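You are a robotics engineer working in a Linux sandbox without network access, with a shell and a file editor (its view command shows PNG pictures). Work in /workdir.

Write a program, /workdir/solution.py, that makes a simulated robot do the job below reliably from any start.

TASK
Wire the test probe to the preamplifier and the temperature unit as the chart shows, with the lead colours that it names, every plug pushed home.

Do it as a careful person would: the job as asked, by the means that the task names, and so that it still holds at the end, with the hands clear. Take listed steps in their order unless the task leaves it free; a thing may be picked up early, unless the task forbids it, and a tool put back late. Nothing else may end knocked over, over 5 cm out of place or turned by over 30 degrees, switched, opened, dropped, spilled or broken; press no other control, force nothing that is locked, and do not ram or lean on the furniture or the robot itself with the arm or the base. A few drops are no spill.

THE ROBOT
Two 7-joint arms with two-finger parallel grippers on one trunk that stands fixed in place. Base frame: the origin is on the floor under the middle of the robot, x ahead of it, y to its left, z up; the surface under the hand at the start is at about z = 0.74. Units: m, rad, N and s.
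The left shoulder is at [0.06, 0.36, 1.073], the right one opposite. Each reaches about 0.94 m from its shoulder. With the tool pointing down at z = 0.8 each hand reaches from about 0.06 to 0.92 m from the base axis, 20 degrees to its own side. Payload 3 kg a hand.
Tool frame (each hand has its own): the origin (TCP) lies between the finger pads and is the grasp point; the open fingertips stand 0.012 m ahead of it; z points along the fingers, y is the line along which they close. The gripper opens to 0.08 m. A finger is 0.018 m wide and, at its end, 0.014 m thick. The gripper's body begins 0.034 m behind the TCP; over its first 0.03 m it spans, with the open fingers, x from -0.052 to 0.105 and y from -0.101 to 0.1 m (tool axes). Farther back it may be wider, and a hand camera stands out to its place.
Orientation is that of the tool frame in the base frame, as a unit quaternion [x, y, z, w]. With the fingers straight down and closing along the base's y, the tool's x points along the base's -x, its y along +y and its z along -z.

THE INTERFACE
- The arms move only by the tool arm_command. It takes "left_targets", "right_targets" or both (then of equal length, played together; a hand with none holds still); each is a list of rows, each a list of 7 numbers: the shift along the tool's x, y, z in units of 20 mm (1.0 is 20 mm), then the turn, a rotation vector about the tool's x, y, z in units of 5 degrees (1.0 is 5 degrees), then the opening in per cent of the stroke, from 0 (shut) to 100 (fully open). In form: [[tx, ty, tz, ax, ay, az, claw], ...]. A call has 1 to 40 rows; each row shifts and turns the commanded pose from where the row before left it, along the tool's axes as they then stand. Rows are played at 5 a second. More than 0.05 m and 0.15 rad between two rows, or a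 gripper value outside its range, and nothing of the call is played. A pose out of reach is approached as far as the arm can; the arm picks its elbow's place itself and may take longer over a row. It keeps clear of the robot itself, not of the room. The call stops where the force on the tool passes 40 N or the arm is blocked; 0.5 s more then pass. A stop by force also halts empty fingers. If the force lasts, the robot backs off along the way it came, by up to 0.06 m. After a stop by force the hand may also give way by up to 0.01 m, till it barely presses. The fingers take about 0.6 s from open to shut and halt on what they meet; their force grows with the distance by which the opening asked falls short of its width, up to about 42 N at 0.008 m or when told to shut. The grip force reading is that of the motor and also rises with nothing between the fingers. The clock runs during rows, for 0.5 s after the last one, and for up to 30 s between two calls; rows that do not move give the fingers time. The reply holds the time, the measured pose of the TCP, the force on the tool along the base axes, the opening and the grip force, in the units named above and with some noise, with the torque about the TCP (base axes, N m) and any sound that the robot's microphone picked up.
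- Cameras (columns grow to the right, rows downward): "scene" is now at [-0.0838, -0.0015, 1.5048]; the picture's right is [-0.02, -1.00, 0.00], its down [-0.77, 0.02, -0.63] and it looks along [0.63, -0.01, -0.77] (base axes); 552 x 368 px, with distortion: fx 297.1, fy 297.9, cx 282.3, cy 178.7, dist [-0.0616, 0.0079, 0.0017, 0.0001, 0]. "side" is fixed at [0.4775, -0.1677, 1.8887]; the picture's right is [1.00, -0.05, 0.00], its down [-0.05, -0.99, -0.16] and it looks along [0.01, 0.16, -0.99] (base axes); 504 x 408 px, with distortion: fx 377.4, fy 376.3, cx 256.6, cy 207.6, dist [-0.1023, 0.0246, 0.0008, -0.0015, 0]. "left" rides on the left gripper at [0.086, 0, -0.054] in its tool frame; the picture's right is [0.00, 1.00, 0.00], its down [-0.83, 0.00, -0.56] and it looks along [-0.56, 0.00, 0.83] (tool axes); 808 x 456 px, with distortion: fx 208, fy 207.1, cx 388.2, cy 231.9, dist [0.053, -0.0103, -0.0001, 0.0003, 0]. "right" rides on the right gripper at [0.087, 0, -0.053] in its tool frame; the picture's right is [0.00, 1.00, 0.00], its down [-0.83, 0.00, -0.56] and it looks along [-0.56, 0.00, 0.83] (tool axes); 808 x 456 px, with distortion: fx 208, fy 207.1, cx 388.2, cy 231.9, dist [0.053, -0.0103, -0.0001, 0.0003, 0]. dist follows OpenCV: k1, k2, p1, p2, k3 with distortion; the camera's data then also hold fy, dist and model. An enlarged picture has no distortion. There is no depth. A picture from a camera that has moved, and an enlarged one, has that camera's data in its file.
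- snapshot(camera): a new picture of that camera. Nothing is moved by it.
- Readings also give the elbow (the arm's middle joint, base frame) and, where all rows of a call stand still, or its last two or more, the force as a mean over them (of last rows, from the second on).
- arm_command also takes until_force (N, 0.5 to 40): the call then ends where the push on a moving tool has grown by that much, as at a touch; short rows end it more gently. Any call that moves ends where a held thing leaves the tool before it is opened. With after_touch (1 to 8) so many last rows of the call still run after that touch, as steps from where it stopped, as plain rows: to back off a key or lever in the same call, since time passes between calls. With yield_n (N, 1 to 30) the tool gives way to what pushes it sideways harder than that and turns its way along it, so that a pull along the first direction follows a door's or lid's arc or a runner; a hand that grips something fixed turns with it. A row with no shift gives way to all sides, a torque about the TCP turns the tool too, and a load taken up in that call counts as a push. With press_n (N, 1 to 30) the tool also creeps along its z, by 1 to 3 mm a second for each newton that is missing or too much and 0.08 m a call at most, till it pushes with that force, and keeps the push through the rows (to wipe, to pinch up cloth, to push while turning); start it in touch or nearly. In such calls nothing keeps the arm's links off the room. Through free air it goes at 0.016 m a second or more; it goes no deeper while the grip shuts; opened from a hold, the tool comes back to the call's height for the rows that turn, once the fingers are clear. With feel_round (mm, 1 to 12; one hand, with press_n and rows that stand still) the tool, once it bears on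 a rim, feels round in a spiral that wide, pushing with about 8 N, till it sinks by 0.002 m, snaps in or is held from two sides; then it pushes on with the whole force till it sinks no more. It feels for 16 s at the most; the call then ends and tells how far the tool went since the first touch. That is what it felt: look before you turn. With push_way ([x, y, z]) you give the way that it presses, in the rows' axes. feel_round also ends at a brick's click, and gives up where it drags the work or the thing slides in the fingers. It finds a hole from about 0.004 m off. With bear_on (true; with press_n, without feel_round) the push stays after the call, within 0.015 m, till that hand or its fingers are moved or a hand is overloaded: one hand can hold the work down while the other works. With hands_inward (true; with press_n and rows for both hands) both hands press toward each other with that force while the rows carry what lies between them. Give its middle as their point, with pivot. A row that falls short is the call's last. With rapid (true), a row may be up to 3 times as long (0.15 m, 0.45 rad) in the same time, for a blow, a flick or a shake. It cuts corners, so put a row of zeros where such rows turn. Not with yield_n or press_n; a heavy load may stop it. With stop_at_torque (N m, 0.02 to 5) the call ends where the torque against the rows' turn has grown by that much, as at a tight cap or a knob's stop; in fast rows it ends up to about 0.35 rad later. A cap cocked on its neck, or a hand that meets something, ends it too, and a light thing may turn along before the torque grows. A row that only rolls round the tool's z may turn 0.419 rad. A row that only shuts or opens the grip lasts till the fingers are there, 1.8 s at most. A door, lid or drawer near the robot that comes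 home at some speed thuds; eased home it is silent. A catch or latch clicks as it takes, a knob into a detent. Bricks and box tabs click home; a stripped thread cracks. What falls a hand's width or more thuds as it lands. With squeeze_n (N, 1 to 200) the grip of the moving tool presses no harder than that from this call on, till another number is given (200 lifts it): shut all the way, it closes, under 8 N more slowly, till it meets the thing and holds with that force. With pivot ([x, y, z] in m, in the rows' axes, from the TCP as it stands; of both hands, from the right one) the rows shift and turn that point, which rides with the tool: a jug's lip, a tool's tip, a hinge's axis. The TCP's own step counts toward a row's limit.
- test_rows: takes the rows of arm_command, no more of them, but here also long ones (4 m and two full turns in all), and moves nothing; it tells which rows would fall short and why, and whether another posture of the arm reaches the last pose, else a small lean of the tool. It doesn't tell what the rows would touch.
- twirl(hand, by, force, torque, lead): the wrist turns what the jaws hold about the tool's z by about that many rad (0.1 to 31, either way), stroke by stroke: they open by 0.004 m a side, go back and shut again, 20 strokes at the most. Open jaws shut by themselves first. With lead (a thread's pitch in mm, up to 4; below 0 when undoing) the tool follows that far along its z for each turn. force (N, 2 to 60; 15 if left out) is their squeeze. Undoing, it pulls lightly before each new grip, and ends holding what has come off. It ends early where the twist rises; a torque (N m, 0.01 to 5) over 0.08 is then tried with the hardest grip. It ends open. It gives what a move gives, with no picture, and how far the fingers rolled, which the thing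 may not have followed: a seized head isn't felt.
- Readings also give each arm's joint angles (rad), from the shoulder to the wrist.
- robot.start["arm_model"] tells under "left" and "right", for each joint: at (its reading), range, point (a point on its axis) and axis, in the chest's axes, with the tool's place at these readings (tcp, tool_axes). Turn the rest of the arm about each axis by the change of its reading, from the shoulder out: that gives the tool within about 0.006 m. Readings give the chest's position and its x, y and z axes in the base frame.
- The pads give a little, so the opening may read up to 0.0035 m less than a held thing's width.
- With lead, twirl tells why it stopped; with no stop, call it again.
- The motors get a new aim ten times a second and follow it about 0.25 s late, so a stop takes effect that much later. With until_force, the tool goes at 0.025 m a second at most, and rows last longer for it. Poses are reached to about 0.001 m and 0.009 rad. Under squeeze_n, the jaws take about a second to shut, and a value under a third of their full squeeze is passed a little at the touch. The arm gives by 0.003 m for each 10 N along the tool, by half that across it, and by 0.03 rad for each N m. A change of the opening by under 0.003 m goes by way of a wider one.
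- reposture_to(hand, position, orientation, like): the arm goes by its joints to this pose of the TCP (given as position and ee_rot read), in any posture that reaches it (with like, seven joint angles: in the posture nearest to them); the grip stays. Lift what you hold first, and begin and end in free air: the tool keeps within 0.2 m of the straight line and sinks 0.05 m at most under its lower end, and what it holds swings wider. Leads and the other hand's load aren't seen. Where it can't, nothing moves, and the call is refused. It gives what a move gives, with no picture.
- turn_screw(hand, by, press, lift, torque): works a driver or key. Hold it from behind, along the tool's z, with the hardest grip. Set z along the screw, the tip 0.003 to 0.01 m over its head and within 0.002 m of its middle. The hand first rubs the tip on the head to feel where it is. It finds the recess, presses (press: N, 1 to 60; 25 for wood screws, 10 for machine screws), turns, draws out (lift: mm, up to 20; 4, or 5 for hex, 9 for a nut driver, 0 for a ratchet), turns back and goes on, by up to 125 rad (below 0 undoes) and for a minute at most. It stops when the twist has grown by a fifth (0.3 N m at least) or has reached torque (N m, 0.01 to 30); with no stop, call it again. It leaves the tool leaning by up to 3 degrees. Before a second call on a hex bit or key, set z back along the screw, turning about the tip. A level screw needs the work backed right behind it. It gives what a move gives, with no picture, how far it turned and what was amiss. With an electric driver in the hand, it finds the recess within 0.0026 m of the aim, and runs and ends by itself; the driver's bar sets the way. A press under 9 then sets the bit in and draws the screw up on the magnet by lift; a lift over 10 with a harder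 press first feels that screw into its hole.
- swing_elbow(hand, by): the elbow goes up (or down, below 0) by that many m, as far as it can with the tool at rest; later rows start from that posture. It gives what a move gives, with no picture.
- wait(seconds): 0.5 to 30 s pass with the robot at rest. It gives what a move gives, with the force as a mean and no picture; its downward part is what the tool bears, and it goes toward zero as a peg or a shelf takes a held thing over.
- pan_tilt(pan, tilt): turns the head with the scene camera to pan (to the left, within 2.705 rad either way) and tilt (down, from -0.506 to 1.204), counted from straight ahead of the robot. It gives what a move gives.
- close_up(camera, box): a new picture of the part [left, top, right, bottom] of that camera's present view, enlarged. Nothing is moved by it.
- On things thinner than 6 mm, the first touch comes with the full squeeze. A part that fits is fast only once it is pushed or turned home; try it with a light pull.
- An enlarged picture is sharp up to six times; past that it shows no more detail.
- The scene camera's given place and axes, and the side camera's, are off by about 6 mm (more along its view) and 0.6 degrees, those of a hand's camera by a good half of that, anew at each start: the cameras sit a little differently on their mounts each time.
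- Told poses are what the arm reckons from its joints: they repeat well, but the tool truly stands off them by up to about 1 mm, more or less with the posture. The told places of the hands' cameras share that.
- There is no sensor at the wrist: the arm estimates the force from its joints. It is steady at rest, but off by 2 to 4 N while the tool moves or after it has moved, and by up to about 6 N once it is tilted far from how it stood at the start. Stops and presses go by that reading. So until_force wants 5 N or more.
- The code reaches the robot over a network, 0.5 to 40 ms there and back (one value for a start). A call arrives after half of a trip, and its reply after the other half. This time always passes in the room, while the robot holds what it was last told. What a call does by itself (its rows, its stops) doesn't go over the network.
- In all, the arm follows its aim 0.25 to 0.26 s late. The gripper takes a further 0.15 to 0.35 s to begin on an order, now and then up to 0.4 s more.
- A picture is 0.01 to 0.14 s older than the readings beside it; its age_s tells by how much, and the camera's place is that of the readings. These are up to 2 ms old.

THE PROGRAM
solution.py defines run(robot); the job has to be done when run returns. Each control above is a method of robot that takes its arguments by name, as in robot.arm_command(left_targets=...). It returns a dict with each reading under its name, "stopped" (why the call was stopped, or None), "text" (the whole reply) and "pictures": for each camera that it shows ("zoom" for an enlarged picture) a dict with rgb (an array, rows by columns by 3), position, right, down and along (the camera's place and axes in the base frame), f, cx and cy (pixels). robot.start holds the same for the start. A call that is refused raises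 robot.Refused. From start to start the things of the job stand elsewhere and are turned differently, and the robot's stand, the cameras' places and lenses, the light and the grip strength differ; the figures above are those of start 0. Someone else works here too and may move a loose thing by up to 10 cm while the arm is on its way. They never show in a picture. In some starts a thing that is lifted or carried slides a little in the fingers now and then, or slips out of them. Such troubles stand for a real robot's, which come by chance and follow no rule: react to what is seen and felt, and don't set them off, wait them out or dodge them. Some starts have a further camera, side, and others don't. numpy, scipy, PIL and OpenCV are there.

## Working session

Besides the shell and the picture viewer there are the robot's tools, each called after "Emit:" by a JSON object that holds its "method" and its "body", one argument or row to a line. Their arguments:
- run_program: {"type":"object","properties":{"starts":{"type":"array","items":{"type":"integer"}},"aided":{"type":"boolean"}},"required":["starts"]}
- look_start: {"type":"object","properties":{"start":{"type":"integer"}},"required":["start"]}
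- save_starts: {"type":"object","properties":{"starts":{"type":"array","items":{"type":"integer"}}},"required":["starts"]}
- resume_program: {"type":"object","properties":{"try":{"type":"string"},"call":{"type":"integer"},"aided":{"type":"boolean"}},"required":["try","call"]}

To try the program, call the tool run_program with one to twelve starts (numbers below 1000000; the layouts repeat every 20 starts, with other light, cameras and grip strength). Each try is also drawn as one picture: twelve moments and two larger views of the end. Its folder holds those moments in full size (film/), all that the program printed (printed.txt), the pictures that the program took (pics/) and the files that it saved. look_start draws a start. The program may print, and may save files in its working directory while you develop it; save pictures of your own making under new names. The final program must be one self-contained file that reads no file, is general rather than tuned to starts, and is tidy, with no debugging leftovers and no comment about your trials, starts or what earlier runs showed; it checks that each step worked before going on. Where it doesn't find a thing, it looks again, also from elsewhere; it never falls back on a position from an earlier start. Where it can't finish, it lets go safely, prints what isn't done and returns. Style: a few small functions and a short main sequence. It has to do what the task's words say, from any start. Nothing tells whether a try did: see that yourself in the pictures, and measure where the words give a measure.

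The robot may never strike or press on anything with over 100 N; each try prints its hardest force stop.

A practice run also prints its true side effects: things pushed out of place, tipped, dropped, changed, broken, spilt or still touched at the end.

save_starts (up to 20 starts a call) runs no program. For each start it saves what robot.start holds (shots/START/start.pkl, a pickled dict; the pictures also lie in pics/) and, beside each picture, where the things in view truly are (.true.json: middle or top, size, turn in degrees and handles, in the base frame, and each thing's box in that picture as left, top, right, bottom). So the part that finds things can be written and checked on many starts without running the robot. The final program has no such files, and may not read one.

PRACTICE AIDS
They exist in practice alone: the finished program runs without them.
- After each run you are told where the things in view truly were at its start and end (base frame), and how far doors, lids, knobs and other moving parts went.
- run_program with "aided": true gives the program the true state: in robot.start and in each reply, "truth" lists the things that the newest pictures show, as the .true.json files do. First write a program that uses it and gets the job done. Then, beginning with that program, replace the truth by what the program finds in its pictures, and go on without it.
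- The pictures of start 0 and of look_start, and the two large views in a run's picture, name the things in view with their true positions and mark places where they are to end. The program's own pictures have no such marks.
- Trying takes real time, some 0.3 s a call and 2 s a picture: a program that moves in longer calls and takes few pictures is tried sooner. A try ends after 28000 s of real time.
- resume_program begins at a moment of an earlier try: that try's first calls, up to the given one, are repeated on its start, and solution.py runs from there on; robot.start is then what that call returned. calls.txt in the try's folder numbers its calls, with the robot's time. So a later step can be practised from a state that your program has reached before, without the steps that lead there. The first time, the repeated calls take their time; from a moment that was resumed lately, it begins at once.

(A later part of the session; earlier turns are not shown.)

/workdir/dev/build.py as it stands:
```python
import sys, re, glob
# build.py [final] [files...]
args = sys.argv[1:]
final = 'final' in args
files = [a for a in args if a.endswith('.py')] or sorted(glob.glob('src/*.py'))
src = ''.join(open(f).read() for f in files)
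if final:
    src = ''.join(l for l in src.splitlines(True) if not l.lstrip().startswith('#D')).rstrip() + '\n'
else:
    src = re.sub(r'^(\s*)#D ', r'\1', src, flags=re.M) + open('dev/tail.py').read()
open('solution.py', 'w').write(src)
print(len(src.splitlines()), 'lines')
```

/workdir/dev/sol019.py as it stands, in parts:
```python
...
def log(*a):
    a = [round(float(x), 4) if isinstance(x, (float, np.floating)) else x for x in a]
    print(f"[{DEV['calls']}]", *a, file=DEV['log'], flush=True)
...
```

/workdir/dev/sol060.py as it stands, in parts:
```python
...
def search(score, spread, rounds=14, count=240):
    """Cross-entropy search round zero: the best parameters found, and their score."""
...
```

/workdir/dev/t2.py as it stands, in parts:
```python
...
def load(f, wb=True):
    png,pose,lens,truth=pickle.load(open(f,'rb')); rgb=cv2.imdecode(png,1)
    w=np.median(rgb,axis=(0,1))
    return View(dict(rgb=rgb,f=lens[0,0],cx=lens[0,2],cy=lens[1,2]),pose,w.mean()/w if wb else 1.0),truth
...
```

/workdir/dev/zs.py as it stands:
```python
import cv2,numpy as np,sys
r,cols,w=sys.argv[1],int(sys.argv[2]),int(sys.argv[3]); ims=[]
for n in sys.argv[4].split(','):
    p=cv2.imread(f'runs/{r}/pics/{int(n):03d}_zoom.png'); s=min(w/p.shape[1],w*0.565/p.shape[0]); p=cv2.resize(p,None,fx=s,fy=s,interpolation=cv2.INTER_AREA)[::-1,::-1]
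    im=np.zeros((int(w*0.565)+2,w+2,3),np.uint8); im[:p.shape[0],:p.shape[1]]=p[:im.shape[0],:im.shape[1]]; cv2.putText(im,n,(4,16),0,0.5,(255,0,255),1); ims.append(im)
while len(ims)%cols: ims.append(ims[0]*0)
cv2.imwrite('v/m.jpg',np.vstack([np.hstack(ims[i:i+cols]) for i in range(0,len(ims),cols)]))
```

View /workdir/runs/060_start206/film.png

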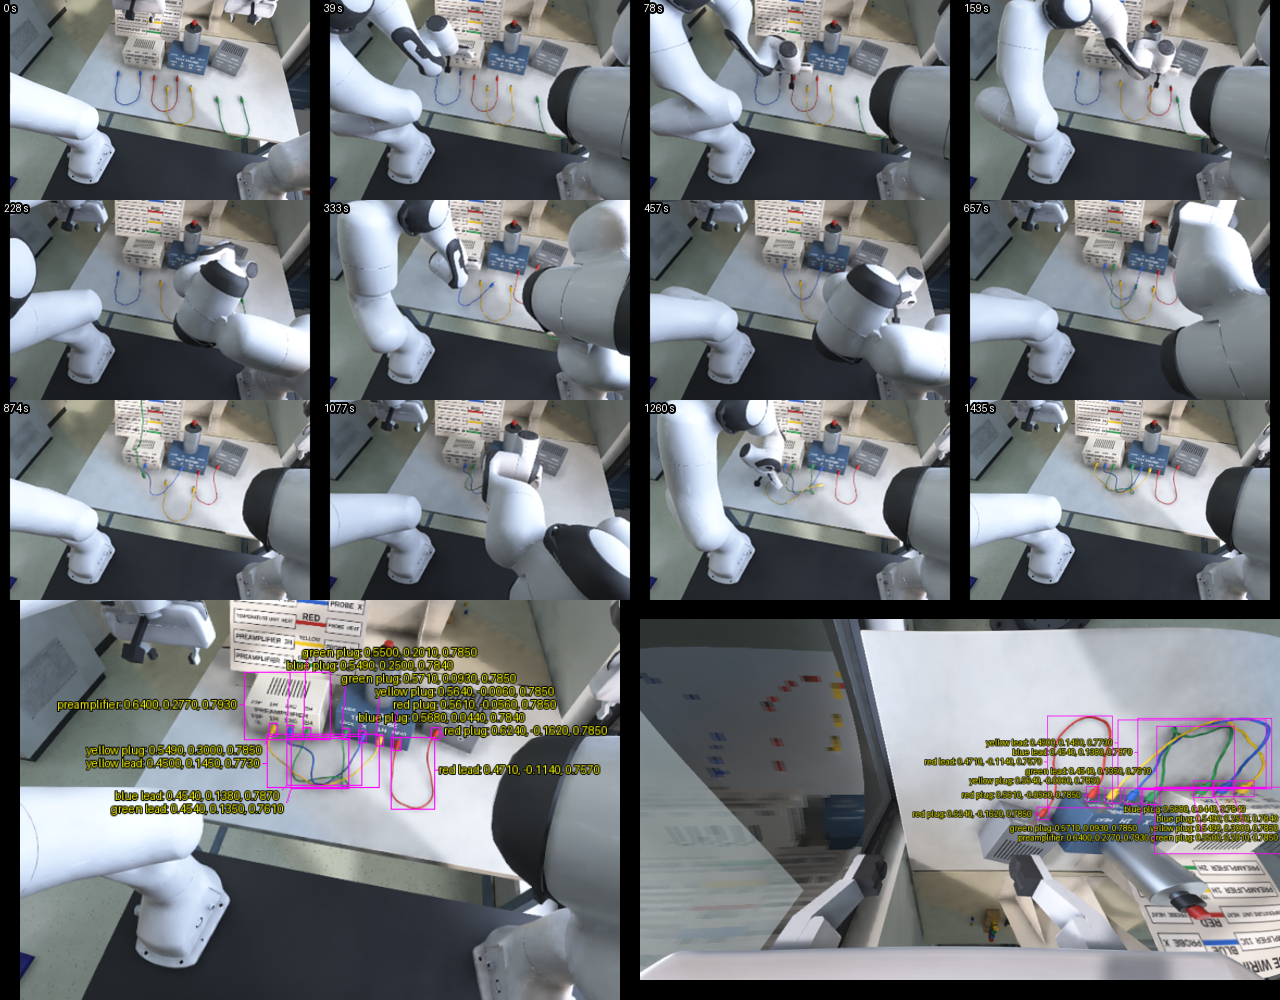

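```bash
cd /workdir && python3 dev/build.py && cat dev/tail.py dev/sq.sh && cat dev/sub.py
```

```text
1425 lines

# ======================== development only
import pickle as _pickle, traceback as _tb, time as _time
np.set_printoptions(precision=4, suppress=True, linewidth=200)
DEV = dict(log=None, n=0, truth={}, calls=0, dir='.', text='')
def log(*a):
    a = [round(float(x), 4) if isinstance(x, (float, np.floating)) else x for x in a]
    print(f"[{DEV['calls']}]", *a, file=DEV['log'], flush=True)
def pp(pose):
    y, p, r = Rotation.from_matrix(pose[:3, :3]).as_euler('ZYX', degrees=True)
    return f"({pose[0,3]:.4f} {pose[1,3]:.4f} {pose[2,3]:.4f} y{y:.1f} p{-p:.1f} r{r:.1f})"
def log_reply(hand, r):
    extra = ' '.join(f'{k}={r[k]}' for k in r if k not in DEV['keys'] and k != 'truth' and 'allow a turn' not in k and 'mean' not in k and 'stop' not in k)
    log(f"   t={r['time']:.1f} {hand.side[0]} {pp(hand.pose)} err={np.round((spot(hand.pose)-spot(hand.goal))*1000,1)} F={np.round(hand.force,1)} w={hand.width} q={np.round(r[hand.side+'_joint angles'],1).tolist()} {(r['stopped'] or '')[:90]} {extra}")
def save_image(name, im):
    im = np.clip(im, 0, 255).astype(np.uint8)
    DEV['n'] += 1
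    cv2.imwrite(f"{DEV['dir']}/d{DEV['calls']:03d}_{name}.jpg", im[..., ::-1] if im.ndim == 3 else im)
def true_pose(t):
    return frame(*t['centre'], t['yaw'] + 90, 0)
class Recorder:
    def __init__(s, robot):
        s._r = robot; s.start = robot.start; s.Refused = robot.Refused
        s._f = open('rec.pkl', 'wb'); s._put('start', {}, robot.start)
    def _put(s, name, kw, r):
        r = dict(r); r['pictures'] = {c: dict(p, rgb=cv2.imencode('.png', p['rgb'])[1]) for c, p in r.get('pictures', {}).items()}
        _pickle.dump((name, kw, r), s._f); s._f.flush()
    def __getattr__(s, name):
        def call(**kw):
            DEV['calls'] += 1
            r = getattr(s._r, name)(**kw); s._put(name, kw, r)
            if 'truth' in r: DEV['truth'] = r['truth']
            DEV['text'] = r.get('text', ''); DEV['reply'] = r
            return r
        return call
_run = run
def run(robot):
    DEV['keys'] = set(robot.start); DEV['calls'] = 0
    if type(robot).__name__ != 'Replay':
        DEV['log'] = open('log.txt', 'w'); robot = Recorder(robot)
    t0 = _time.process_time()
    try: _run(robot)
    except Exception:
        log(_tb.format_exc()); print(_tb.format_exc()[-600:])
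    log('cpu', _time.process_time() - t0)
def truth_of(colour, pose):
    ts = [t for t in DEV['truth'] if t['name'] == colour + ' plug']
    if not ts: return 'no truth'
    t = min(ts, key=lambda t: norm(np.array(t['centre']) - spot(pose)))
    e = inv(pose) @ frame(*t['centre'], t['yaw'] + 90, 90 - t.get('tilt', 0))
    return f"T{np.round(spot(e) * 1000, 1)} y{heading(e):.0f} tilt{t.get('tilt')}"
def keep(name, view, extra=None):
    _pickle.dump((cv2.imencode('.png', view.rgb.clip(0, 255).astype(np.uint8))[1], view.pose, view.lens, (DEV['truth'], extra)), open(f"{DEV['dir']}/{name}.view", 'wb'))
def truths(colour):
    return ' '.join(f"({t['centre'][0]:.3f} {t['centre'][1]:.3f} {t['centre'][2]:.3f} y{(t['yaw']+270)%360-180:.0f} t{t.get('tilt')})" for t in DEV['truth'] if t['name'] == colour + ' plug')
#!/bin/bash
# sq.sh run [start]: short story of moves
for d in runs/$1_start${2:-*}; do echo "== $d $(tail -1 $d/printed.txt | cut -c1-100)"; grep -E "CHOOSE|SNAG|FELT|REDISCOVER|REPOSTURE|Error|passed|heard" $d/log.txt | grep -v "heard=[^ ]*snap" | sed -E 's/ p-?0.0 r-?0.0//g; s/0\.7480 //g; s/0\.7422 //; s/ skew 0(\.0)?//; s/ clutter 0.0 / /; s/ err=.*w=/ w=/; s/ q=\[[^]]*\]//; s/the force on the tool changed.*/force/; s/ 0\.78[0-9]+ y[-0-9.]+\)/)/; s/([0-9]\.[0-9]{3})[0-9]/\1/g' | cut -c1-${W:-130}; done
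def sub(path, pairs):
    s=open(path).read()
    for a,b in pairs:
        if isinstance(a,tuple):
            i=s.index(a[0]); j=s.index(a[1],i) if a[1] else len(s); s=s[:i]+b+s[j:]
        else:
            assert s.count(a)==1,(path,a,s.count(a)); s=s.replace(a,b)
    open(path,'w').write(s)
```

Emit:
{"method": "run_program", "body": {
  "starts": [206,207],
  "aided": false
}}

```text
start 206: the program ran to its end; ended at 1058 s after 616 calls; force stops 0; side effects: none; picture: runs/061_start206/film.png
truly, at the start (base frame, m): blue lead middle [0.379, 0.308, 0.743]; blue plug middle [0.49, 0.402, 0.748], turned -77.0 degrees; blue plug middle [0.52, 0.274, 0.748], turned -77.0 degrees; red lead middle [0.382, 0.103, 0.743]; red plug middle [0.501, 0.187, 0.748], turned -82.0 degrees; red plug middle [0.52, 0.056, 0.748], turned -82.0 degrees; yellow lead middle [0.324, 0.011, 0.744]; yellow plug middle [0.439, 0.099, 0.748], turned -78.0 degrees; yellow plug middle [0.464, -0.029, 0.748], turned -79.0 degrees; green lead middle [0.306, -0.263, 0.743]; green plug middle [0.42, -0.174, 0.748], turned -79.0 degrees; green plug middle [0.446, -0.303, 0.748], turned -79.0 degrees; temperature unit middle [0.698, -0.225, 0.793], turned -109.0 degrees; test probe middle [0.651, 0.013, 0.88], turned -94.0 degrees; preamplifier middle [0.639, 0.277, 0.793], turned -89.0 degrees; wiring chart middle [0.844, 0.294, 0.903], turned -91.0 degrees
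truly, at the end (base frame, m): blue lead middle [0.437, 0.138, 0.76]; blue plug middle [0.566, 0.044, 0.784], turned 87.0 degrees; blue plug middle [0.55, 0.25, 0.785], turned -89.0 degrees; red lead middle [0.471, -0.119, 0.758]; red plug middle [0.561, -0.056, 0.785], turned -94.0 degrees; red plug middle [0.624, -0.162, 0.785], turned -109.0 degrees; yellow lead middle [0.451, 0.151, 0.773]; yellow plug middle [0.549, 0.3, 0.786], turned -88.0 degrees; yellow plug middle [0.564, -0.007, 0.785], turned -93.0 degrees; green lead middle [0.434, 0.136, 0.764]; green plug middle [0.571, 0.093, 0.785], turned 87.0 degrees; green plug middle [0.55, 0.2, 0.785], turned 91.0 degrees; preamplifier middle [0.64, 0.277, 0.793], turned -89.0 degrees
wired 11 moves 0 snags

start 207: the program ran to its end; ended at 1067 s after 622 calls; force stops 0; side effects: none; picture: runs/061_start207/film.png
truly, at the start (base frame, m): blue lead middle [0.306, 0.261, 0.744]; blue plug middle [0.399, 0.374, 0.748], turned -67.0 degrees; blue plug middle [0.451, 0.252, 0.748], turned -64.0 degrees; red lead middle [0.391, 0.152, 0.743]; red plug middle [0.526, 0.2, 0.748], turned -100.0 degrees; red plug middle [0.512, 0.069, 0.748], turned -95.0 degrees; yellow lead middle [0.359, -0.031, 0.743]; yellow plug middle [0.495, 0.021, 0.748], turned -96.0 degrees; yellow plug middle [0.481, -0.111, 0.748], turned -96.0 degrees; green lead middle [0.37, -0.231, 0.743]; green plug middle [0.515, -0.218, 0.748], turned -112.0 degrees; green plug middle [0.466, -0.341, 0.748], turned -112.0 degrees; preamplifier middle [0.662, 0.265, 0.793], turned -93.0 degrees; wiring chart middle [0.849, 0.29, 0.903], turned -90.0 degrees; test probe middle [0.664, 0.015, 0.88], turned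 -87.0 degrees; temperature unit middle [0.659, -0.219, 0.793], turned -108.0 degrees
truly, at the end (base frame, m): blue lead middle [0.46, 0.123, 0.76]; blue plug middle [0.57, 0.244, 0.785], turned 88.0 degrees; blue plug middle [0.577, 0.035, 0.786], turned -84.0 degrees; red lead middle [0.469, -0.124, 0.775]; red plug middle [0.582, -0.066, 0.785], turned -85.0 degrees; red plug middle [0.583, -0.159, 0.785], turned 73.0 degrees; yellow lead middle [0.474, 0.139, 0.758]; yellow plug middle [0.573, 0.294, 0.785], turned -92.0 degrees; yellow plug middle [0.58, -0.015, 0.785], turned -88.0 degrees; green lead middle [0.45, 0.131, 0.78]; green plug middle [0.575, 0.085, 0.785], turned -87.0 degrees; green plug middle [0.568, 0.194, 0.785], turned 86.0 degrees; preamplifier middle [0.662, 0.265, 0.793], turned -93.0 degrees; temperature unit middle [0.659, -0.219, 0.793], turned -108.0 degrees
wired 14 moves 4 snags
```

```bash
cd /workdir && python3 dev/zs.py 060_start206 4 400 422,436,450,455,460,469,480,495,509,519,524,540,550,557,600,613,656,669,672,677,690,710,715,728,747,752,765,811 && awk 'NR>=385 && NR<=530 {printf "%s:%s:%s ", $1,$2,substr($4,1,1)}' runs/060_start206/calls.txt; cat dev/x_state.py
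```

```text
385:657.0:t 386:659.0:a 387:663.2:t 388:663.4:t 389:663.4:t 390:666.4:a 391:668.1:a 392:668.1:c 393:673.5:a 394:674.2:a 395:675.7:a 396:676.9:a 397:678.4:a 398:683.7:a 399:694.8:a 400:701.9:a 401:703.0:a 402:704.4:a 403:705.9:a 404:707.8:a 405:707.8:c 406:708.3:t 407:710.2:a 408:710.2:t 409:712.0:a 410:712.0:c 411:712.0:t 412:713.8:a 413:714.7:t 414:716.8:a 415:716.8:c 416:716.9:t 417:719.5:a 418:722.8:t 419:722.9:t 420:723.0:t 421:727.0:a 422:728.5:a 423:729.7:a 424:729.7:c 425:730.1:t 426:734.0:a 427:734.0:t 428:736.7:a 429:736.7:c 430:736.8:t 431:739.4:a 432:740.3:t 433:742.6:a 434:742.6:c 435:742.6:t 436:745.0:a 437:748.1:t 438:748.2:t 439:748.3:t 440:748.3:t 441:752.4:a 442:753.9:a 443:755.0:a 444:755.0:c 445:755.4:t 446:759.3:a 447:759.3:t 448:761.6:a 449:761.6:c 450:761.6:t 451:763.9:a 452:764.8:t 453:767.3:a 454:767.3:c 455:767.4:t 456:769.9:a 457:773.1:t 458:773.4:t 459:773.4:t 460:775.7:a 461:777.2:a 462:777.2:c 463:781.9:a 464:782.6:a 465:784.1:a 466:785.3:a 467:786.8:a 468:791.9:a 469:796.7:a 470:798.2:a 471:800.1:a 472:800.1:c 473:800.6:t 474:802.6:a 475:802.6:t 476:804.3:a 477:804.4:c 478:804.4:t 479:806.3:a 480:807.2:t 481:809.9:a 482:809.9:c 483:810.0:t 484:812.6:a 485:816.1:t 486:816.3:t 487:816.3:t 488:820.2:a 489:821.1:a 490:822.6:a 491:823.8:a 492:823.8:c 493:824.2:t 494:828.1:a 495:828.1:t 496:830.0:a 497:830.1:c 498:830.1:t 499:832.0:a 500:832.9:t 501:835.2:a 502:835.3:c 503:835.3:t 504:837.6:a 505:841.0:t 506:841.5:t 507:841.5:t 508:843.7:a 509:843.7:c 510:845.5:a 511:849.2:a 512:850.0:a 513:851.4:a 514:854.1:a 515:857.8:a 516:874.3:a 517:887.5:a 518:890.4:a 519:898.4:a 520:906.8:a 521:915.0:a 522:915.0:c 523:917.5:a 524:920.8:a 525:922.3:a 526:922.4:c 527:923.4:a 528:924.1:a 529:925.3:a 530:926.4:a 
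import json as _json
def prepare(hands):
    for hand in hands:
        calibrate(hand)
        park(hand)
    found = {}
    for hand in hands:
        hand.travel(frame(0.45, 0.15 * hand.outward, 1.05, pitch=15)); hand.robot.snapshot(camera=hand.side)
        found.update({t['name']: t for t in DEV['truth']}); park(hand)
        hand.robot.snapshot(camera='scene'); found.update({t['name']: t for t in DEV['truth']})
    boxes = []
    for name, n in (('preamplifier', 4), ('test probe', 4), ('temperature unit', 2)):
        t = found[name]
        box = Box(frame(*t['centre'][:2], SOCKET_Z, (t['yaw'] + 180) % 180 - 90) @ frame(-BOX_DEPTH / 2), n)
        log('BOX', pp(box.pose))
        hand = nearer_hand(hands, box.pose)
        hand.travel(before(box.pose))
        view = hand.look(box.corners(0.02))
        park(hand)
        box.face = view.flat(view.grey, box.pose @ frame(z=LABEL_Z), BOX_WIDTH[box.count], 0.076, TILE_RES)
        boxes.append(box)
    colours = [None, 'yellow', 'blue', 'green', 'green', 'blue', 'yellow', 'red', 'red', None]
    places = [(box, y) for box in boxes for y in box.offsets]
    sockets = [Socket(b, y, c) for (b, y), c in zip(places, colours) if c]
    seen = {}
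    for hand in hands:
        hand.travel(frame(0.45, 0.15 * hand.outward, 1.05)); hand.look(lattice([0.3, 0.7], [-0.4, 0.4], [TABLE]))
        for t in DEV['truth']:
            if t['name'].endswith('plug'): seen[tuple(np.round(t['centre'], 2))] = t
        park(hand)
    for s in sockets:
        s.wired = s.snapped = any(norm(np.array(t['centre']) - spot(s.pose)) < 0.022 for t in seen.values())
    log('STATE', [(s.colour, s.wired) for s in sockets])
    return Bench(hands, boxes, sockets)
_run0 = run
def run(robot):
    a = robot.snapshot(camera='left'); b = robot.snapshot(camera='right')
    robot.start = dict(robot.wait(seconds=0.5), pictures={**a['pictures'], **b['pictures']})
    _run0(robot)
```

View /workdir/v/m.jpg

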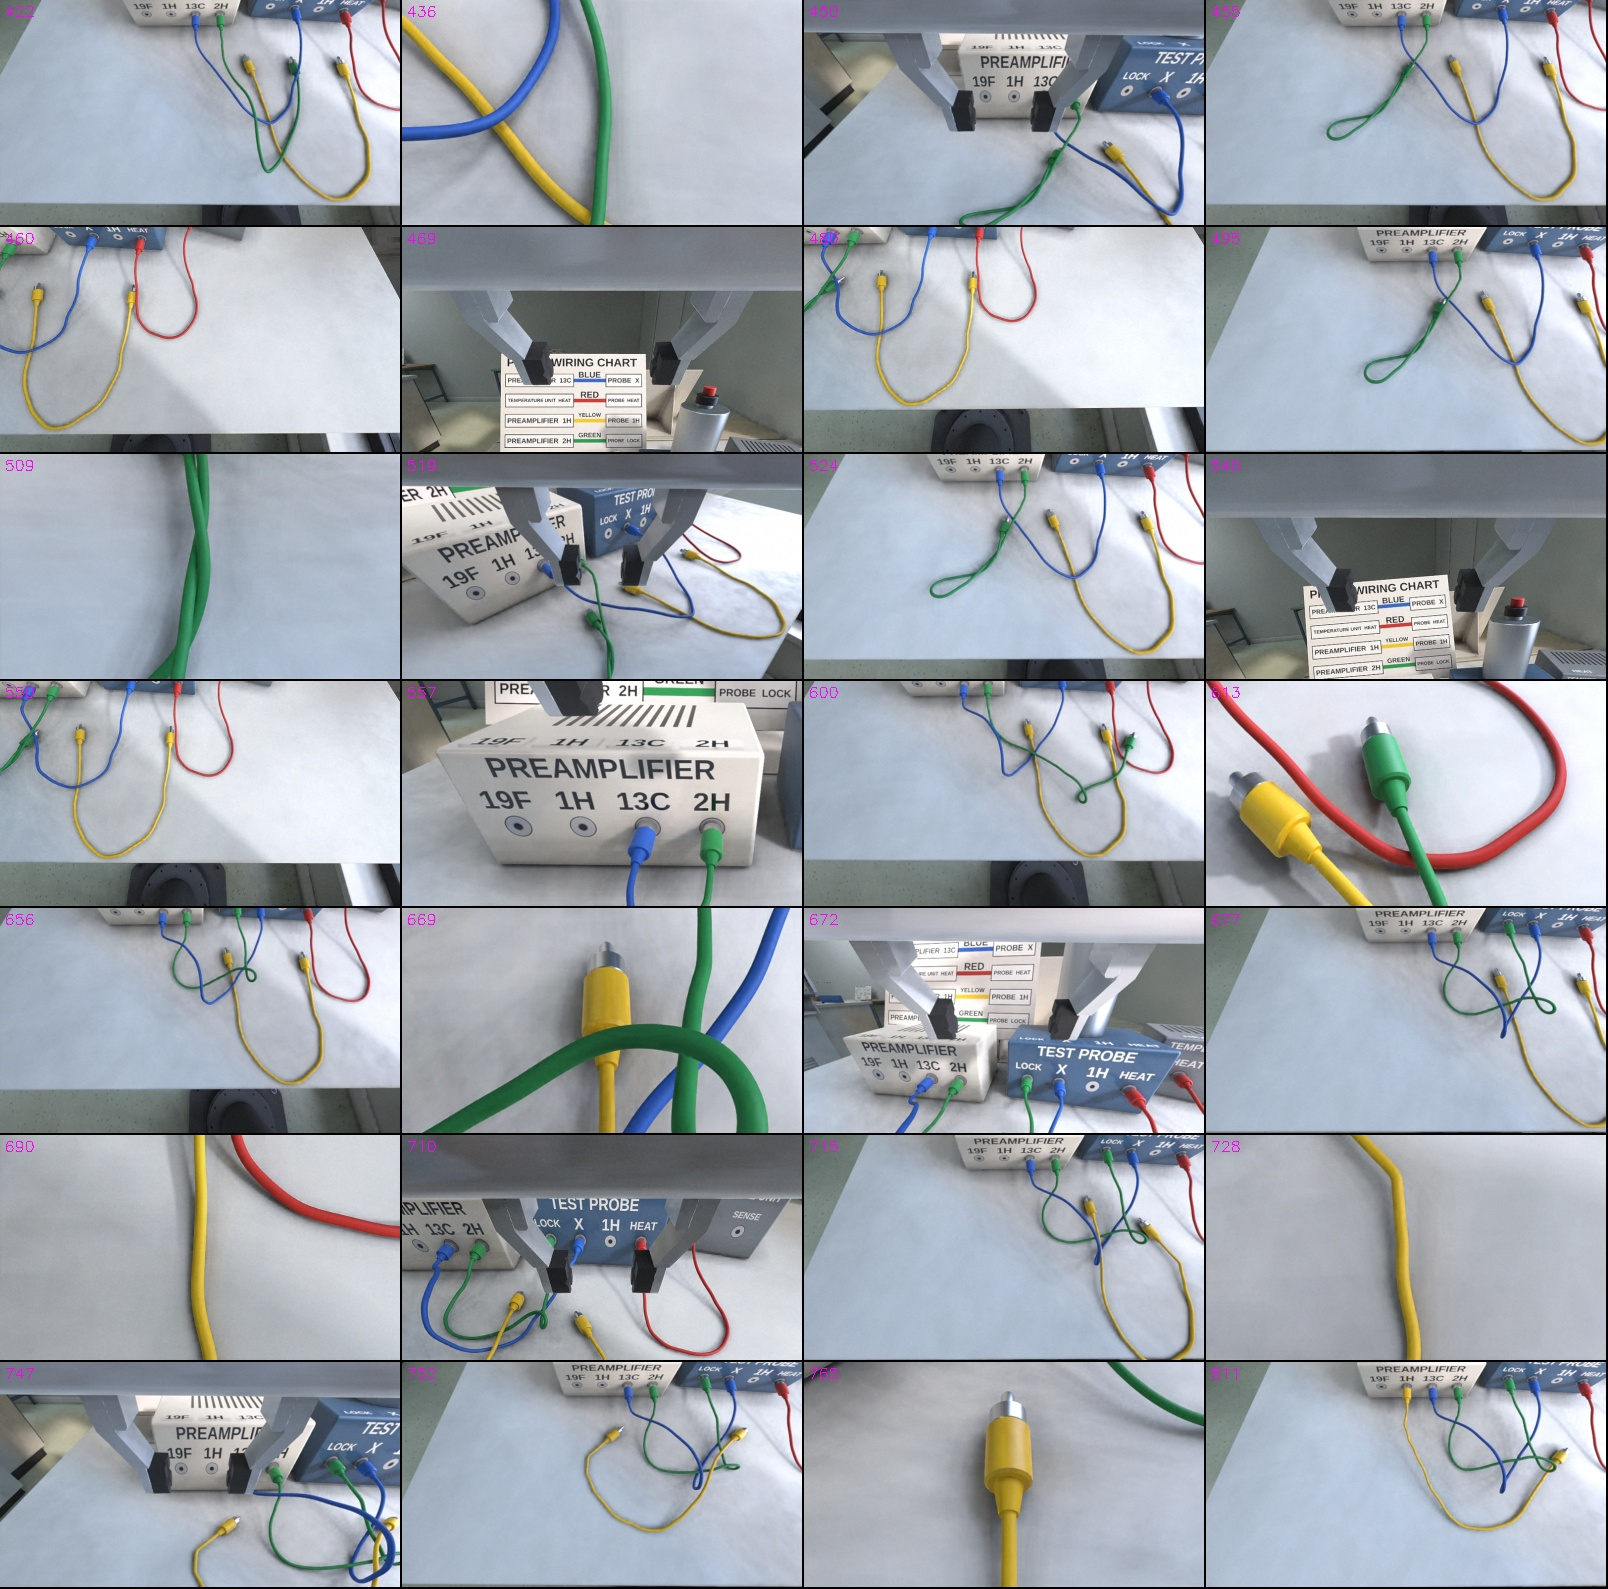

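```bash
cd /workdir && ls runs/060_start206/pics | awk -F_ '$1>=463 && $1<=471' | tr '\n' ' '; for n in 469 490 540; do python3 - <<EOF
import json
j=json.load(open('runs/060_start206/pics/${n}_zoom.json')); print($n, {k:j[k] for k in j if k in('position','along','camera','name','right')})
EOF
done; cat dev/x_why.py; ls runs/060_start206/pics | wc -l
```

```text
469_zoom.json 469_zoom.png 469 {'position': [0.3343, 0.2283, 1.0915], 'right': [0.0284, 0.9996, -0.0033], 'along': [0.8769, -0.0265, -0.4799]}
490 {'position': [0.333, 0.2314, 1.0926], 'right': [0.0798, 0.9968, -0.0027], 'along': [0.8729, -0.0712, -0.4825]}
540 {'position': [0.3306, 0.2452, 1.0752], 'right': [0.0712, 0.9948, 0.0723], 'along': [0.8849, -0.0296, -0.4648]}

_reaches = Hand.reaches
def _r(self, *st):
    ok = _reaches(self, *st)
    if not ok and len(st) > 1:
        log('NOREACH', self.side, len(st), pp(st[1]), [(k, str(v)[:150]) for k, v in DEV['reply'].items() if 'short' in k], [np.round(spot(s), 2).tolist() for s in st[3:]])
    return ok
Hand.reaches = _r
def wire(bench):
    plugs, pieces = survey(bench)
    for o in sorted(wirings(bench, plugs), key=lambda o: o[0])[:14]:
        log('OPT', o[0], o[1].side, pp(o[2].part), o[2].skew, pp(o[3].pose))
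    choose(bench, plugs, pieces)
220
```

```bash
cd /workdir && cat > solution.py <<'EOF'
def run(robot):
    print(robot.start["text"][:1500])
    for camera in ("scene", "left", "right"):
        robot.snapshot(camera=camera)
EOF
```

```text
(no output)
```

Emit:
{"method": "resume_program", "body": {
  "try": "060_start206",
  "call": 421
}}

```text
start 206: the program ran to its end; ended at 727 s after 3 calls; force stops 1, the hardest at 40 N; side effects: none; picture: runs/062_start206/film.png
truly, at the start (base frame, m): blue lead middle [0.379, 0.308, 0.743]; blue plug middle [0.49, 0.402, 0.748], turned -77.0 degrees; blue plug middle [0.52, 0.274, 0.748], turned -77.0 degrees; red lead middle [0.382, 0.103, 0.743]; red plug middle [0.501, 0.187, 0.748], turned -82.0 degrees; red plug middle [0.52, 0.056, 0.748], turned -82.0 degrees; yellow lead middle [0.324, 0.011, 0.744]; yellow plug middle [0.439, 0.099, 0.748], turned -78.0 degrees; yellow plug middle [0.464, -0.029, 0.748], turned -79.0 degrees; green lead middle [0.306, -0.263, 0.743]; green plug middle [0.42, -0.174, 0.748], turned -79.0 degrees; green plug middle [0.446, -0.303, 0.748], turned -79.0 degrees; temperature unit middle [0.698, -0.225, 0.793], turned -109.0 degrees; test probe middle [0.651, 0.013, 0.88], turned -94.0 degrees; preamplifier middle [0.639, 0.277, 0.793], turned -89.0 degrees; wiring chart middle [0.844, 0.294, 0.903], turned -91.0 degrees
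truly, at the end (base frame, m): blue lead middle [0.439, 0.133, 0.766]; blue plug middle [0.568, 0.044, 0.785], turned 87.0 degrees; blue plug middle [0.55, 0.25, 0.785], turned -89.0 degrees; red lead middle [0.471, -0.116, 0.757]; red plug middle [0.561, -0.056, 0.785], turned -94.0 degrees; red plug middle [0.624, -0.162, 0.785], turned -109.0 degrees; yellow lead middle [0.339, 0.039, 0.743]; yellow plug middle [0.468, 0.143, 0.748], turned -74.0 degrees; yellow plug middle [0.463, -0.044, 0.748], turned -88.0 degrees; green lead middle [0.405, 0.282, 0.759]; green plug middle [0.458, 0.237, 0.749], turned -93.0 degrees; green plug middle [0.55, 0.201, 0.785], turned -89.0 degrees; preamplifier middle [0.64, 0.277, 0.793], turned -89.0 degrees; test probe middle [0.651, 0.013, 0.88], turned -94.0 degrees; wiring chart middle [0.844, 0.294, 0.903], turned -91.0 degrees
time: 727.0
left_position: [0.4201, 0.429, 1.1007]
left_ee_rot: [-0.002, 1.0, -0.001, 0.0]
left_wrist_force: [1.7, -0.1, -2.3]
left_ft_torque: [0.0, 0.22, -0.07]
left_gripper_width: 0.08
left_grip_force: 0.1
left_joint angles: [0.188, -0.625, -0.333, 2.557, -0.206, 1.192, -0.005]
left_elbow: [-0.0541, 0.409, 1.375]
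right_position: [0.4467, 0.2242, 1.0612]
right_ee_rot: [0.014, 0.972, -0.005, 0.234]
right_wrist_force: [-1.0, 0.1, 1.3]
right_ft_torque: [0.16, -0.28, 0.12]
right_gripper_width: 0.0501
right_grip_force: 0.1
right_joint angles: [-1.047, -1.346, 1.457, 1.611, 1.11, 1.257, 0.513]
right_elbow: [-0.0219, -0.0542, 1.1529]
right joints allow a turn about the tool's z of: [1.571, -4.712]
chest position: [-0.0001, -0.0003, 1.073]
chest axes: [[1.0, 0.0, 0.0001], [0.0, 1.0, 0.0003], [-0.0001, -0.0003, 1.0]]
head pan, tilt: [0.199, 1.007]
stops so far: 1, the hardest at 40 N
stopped in row 17 (left hand): the force on the tool passed its limit at 40 N (the readings are from after the stop) (hand on the other arm); the commanded pose is now the measured one
```

```bash
cd /workdir && cp dev/sol060.py solution.py && cat > dev/cross.py <<'EOF'
import re,glob,sys
n=0
for f in sorted(glob.glob('runs/0[4-9]*_start*/log.txt')):
    if int(f[5:8])<int(sys.argv[1]): continue
    cur='';worst={}
    for l in open(f):
        if 'CHOOSE' in l: cur=l.strip()[:110]; n+=1
        m=re.search(r't=[\d.]+ ([lr]) \(([-\d.]+) ([-\d.]+) ([-\d.]+) y([-\d.]+)',l)
        if m:
            o=1 if m[1]=='l' else -1; c=-o*float(m[3])
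            if c>0.17:
                w=worst.setdefault(cur,[0,0,0]); k=int(float(m[4])>0.97); w[k]=max(w[k],round(c,3)); w[2]+= 'passed its limit' in l
    for k,w in worst.items(): print(f[5:-8],'low/high/stops',w,k[:95])
print(n,'moves')
EOF
python3 dev/cross.py 45; grep -l "other arm" runs/*/log.txt runs/*/printed.txt 2>/dev/null
```

```text
057_start100 low/high/stops [0, 0.173, 0] [383] CHOOSE 0.5129 right plug green (0.5107 -0.2987 0.7480 y-23.3 p-0.0 r0.0) skew 0 clutter 0
057_start102 low/high/stops [0.181, 0.184, 0] [167] CHOOSE 0.2219 right plug blue (0.4333 0.1798 0.7480 y-5.9 p-0.0 r0.0) skew 0 clutter 0.0 
057_start104 low/high/stops [0, 0.183, 0] [311] CHOOSE 2.204 right cable0.065 yellow (0.4589 -0.2170 0.7429 y1.6 p-0.0 r0.0) skew 0.0 clu
057_start104 low/high/stops [0, 0.182, 0] [485] CHOOSE 2.3131 right cable0.065 green (0.3885 -0.4181 0.7429 y-12.1 p-0.0 r0.0) skew 0.0 c
057_start104 low/high/stops [0.207, 0.204, 0] [612] CHOOSE -7.5365 right LONG green (0.4657 0.1984 0.7480 y-33.4 p-0.0 r0.0) skew 30 clutter 
058_start111 low/high/stops [0.187, 0.186, 0] [275] CHOOSE 0.6981 left LONG green (0.5719 -0.1874 0.7480 y-7.3 p-0.0 r0.0) skew 0 clutter 0.0
058_start121 low/high/stops [0.209, 0, 0] [286] CHOOSE 1.8392 right plug green (0.5397 -0.3162 0.7480 y1.4 p-0.0 r0.0) skew 0 clutter 0.0
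058_start123 low/high/stops [0.176, 0.173, 0] [333] CHOOSE -8.8828 right plug yellow (0.4125 0.1683 0.7480 y-33.8 p-0.0 r0.0) skew 0 clutter 
058_start127 low/high/stops [0, 0.172, 0] [283] CHOOSE 0.9731 right plug green (0.5156 -0.2193 0.7480 y-21.8 p-0.0 r0.0) skew 30 clutter 
058_start131 low/high/stops [0.185, 0.185, 0] [424] CHOOSE 0.3995 left plug green (0.5710 -0.1855 0.7480 y-4.2 p-0.0 r0.0) skew -15 clutter 0
058_start150 low/high/stops [0, 0.182, 0] [382] CHOOSE 0.4362 right LONG green (0.5452 -0.4643 0.7480 y-5.7 p-0.0 r0.0) skew 0 clutter 0.
058_start167 low/high/stops [0, 0.173, 0] [280] CHOOSE 0.9711 right plug green (0.5149 -0.2202 0.7480 y-22.1 p-0.0 r0.0) skew 30 clutter 
059_start122 low/high/stops [0.181, 0.184, 0] [166] CHOOSE 0.2224 right plug blue (0.4340 0.1797 0.7480 y-6.3 p-0.0 r0.0) skew 0 clutter 0.0 
059_start126 low/high/stops [0.201, 0, 0] [326] CHOOSE 0.7555 right plug green (0.4693 -0.1849 0.7480 y39.4 p-0.0 r0.0) skew 0 clutter 0.
059_start126 low/high/stops [0.278, 0.277, 0] [533] CHOOSE -5.7146 right LONG green (0.4222 0.2768 0.7480 y0.6 p-0.0 r0.0) skew 15 clutter 0.
059_start146 low/high/stops [0.2, 0, 0] [332] CHOOSE 0.8561 right plug green (0.4665 -0.2064 0.7480 y21.2 p-0.0 r0.0) skew -30 clutter 
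059_start151 low/high/stops [0.183, 0.182, 0] [169] CHOOSE 0.2377 left LONG green (0.5720 -0.1841 0.7480 y-4.5 p-0.0 r0.0) skew 0 clutter 0.0
061_start207 low/high/stops [0, 0.173, 0] [285] CHOOSE 0.9723 right plug green (0.5149 -0.2190 0.7480 y-22.3 p-0.0 r0.0) skew 30 clutter 
397 moves
runs/051_start86/log.txt
runs/059_start124/log.txt
runs/059_start151/log.txt
runs/062_start206/printed.txt
```

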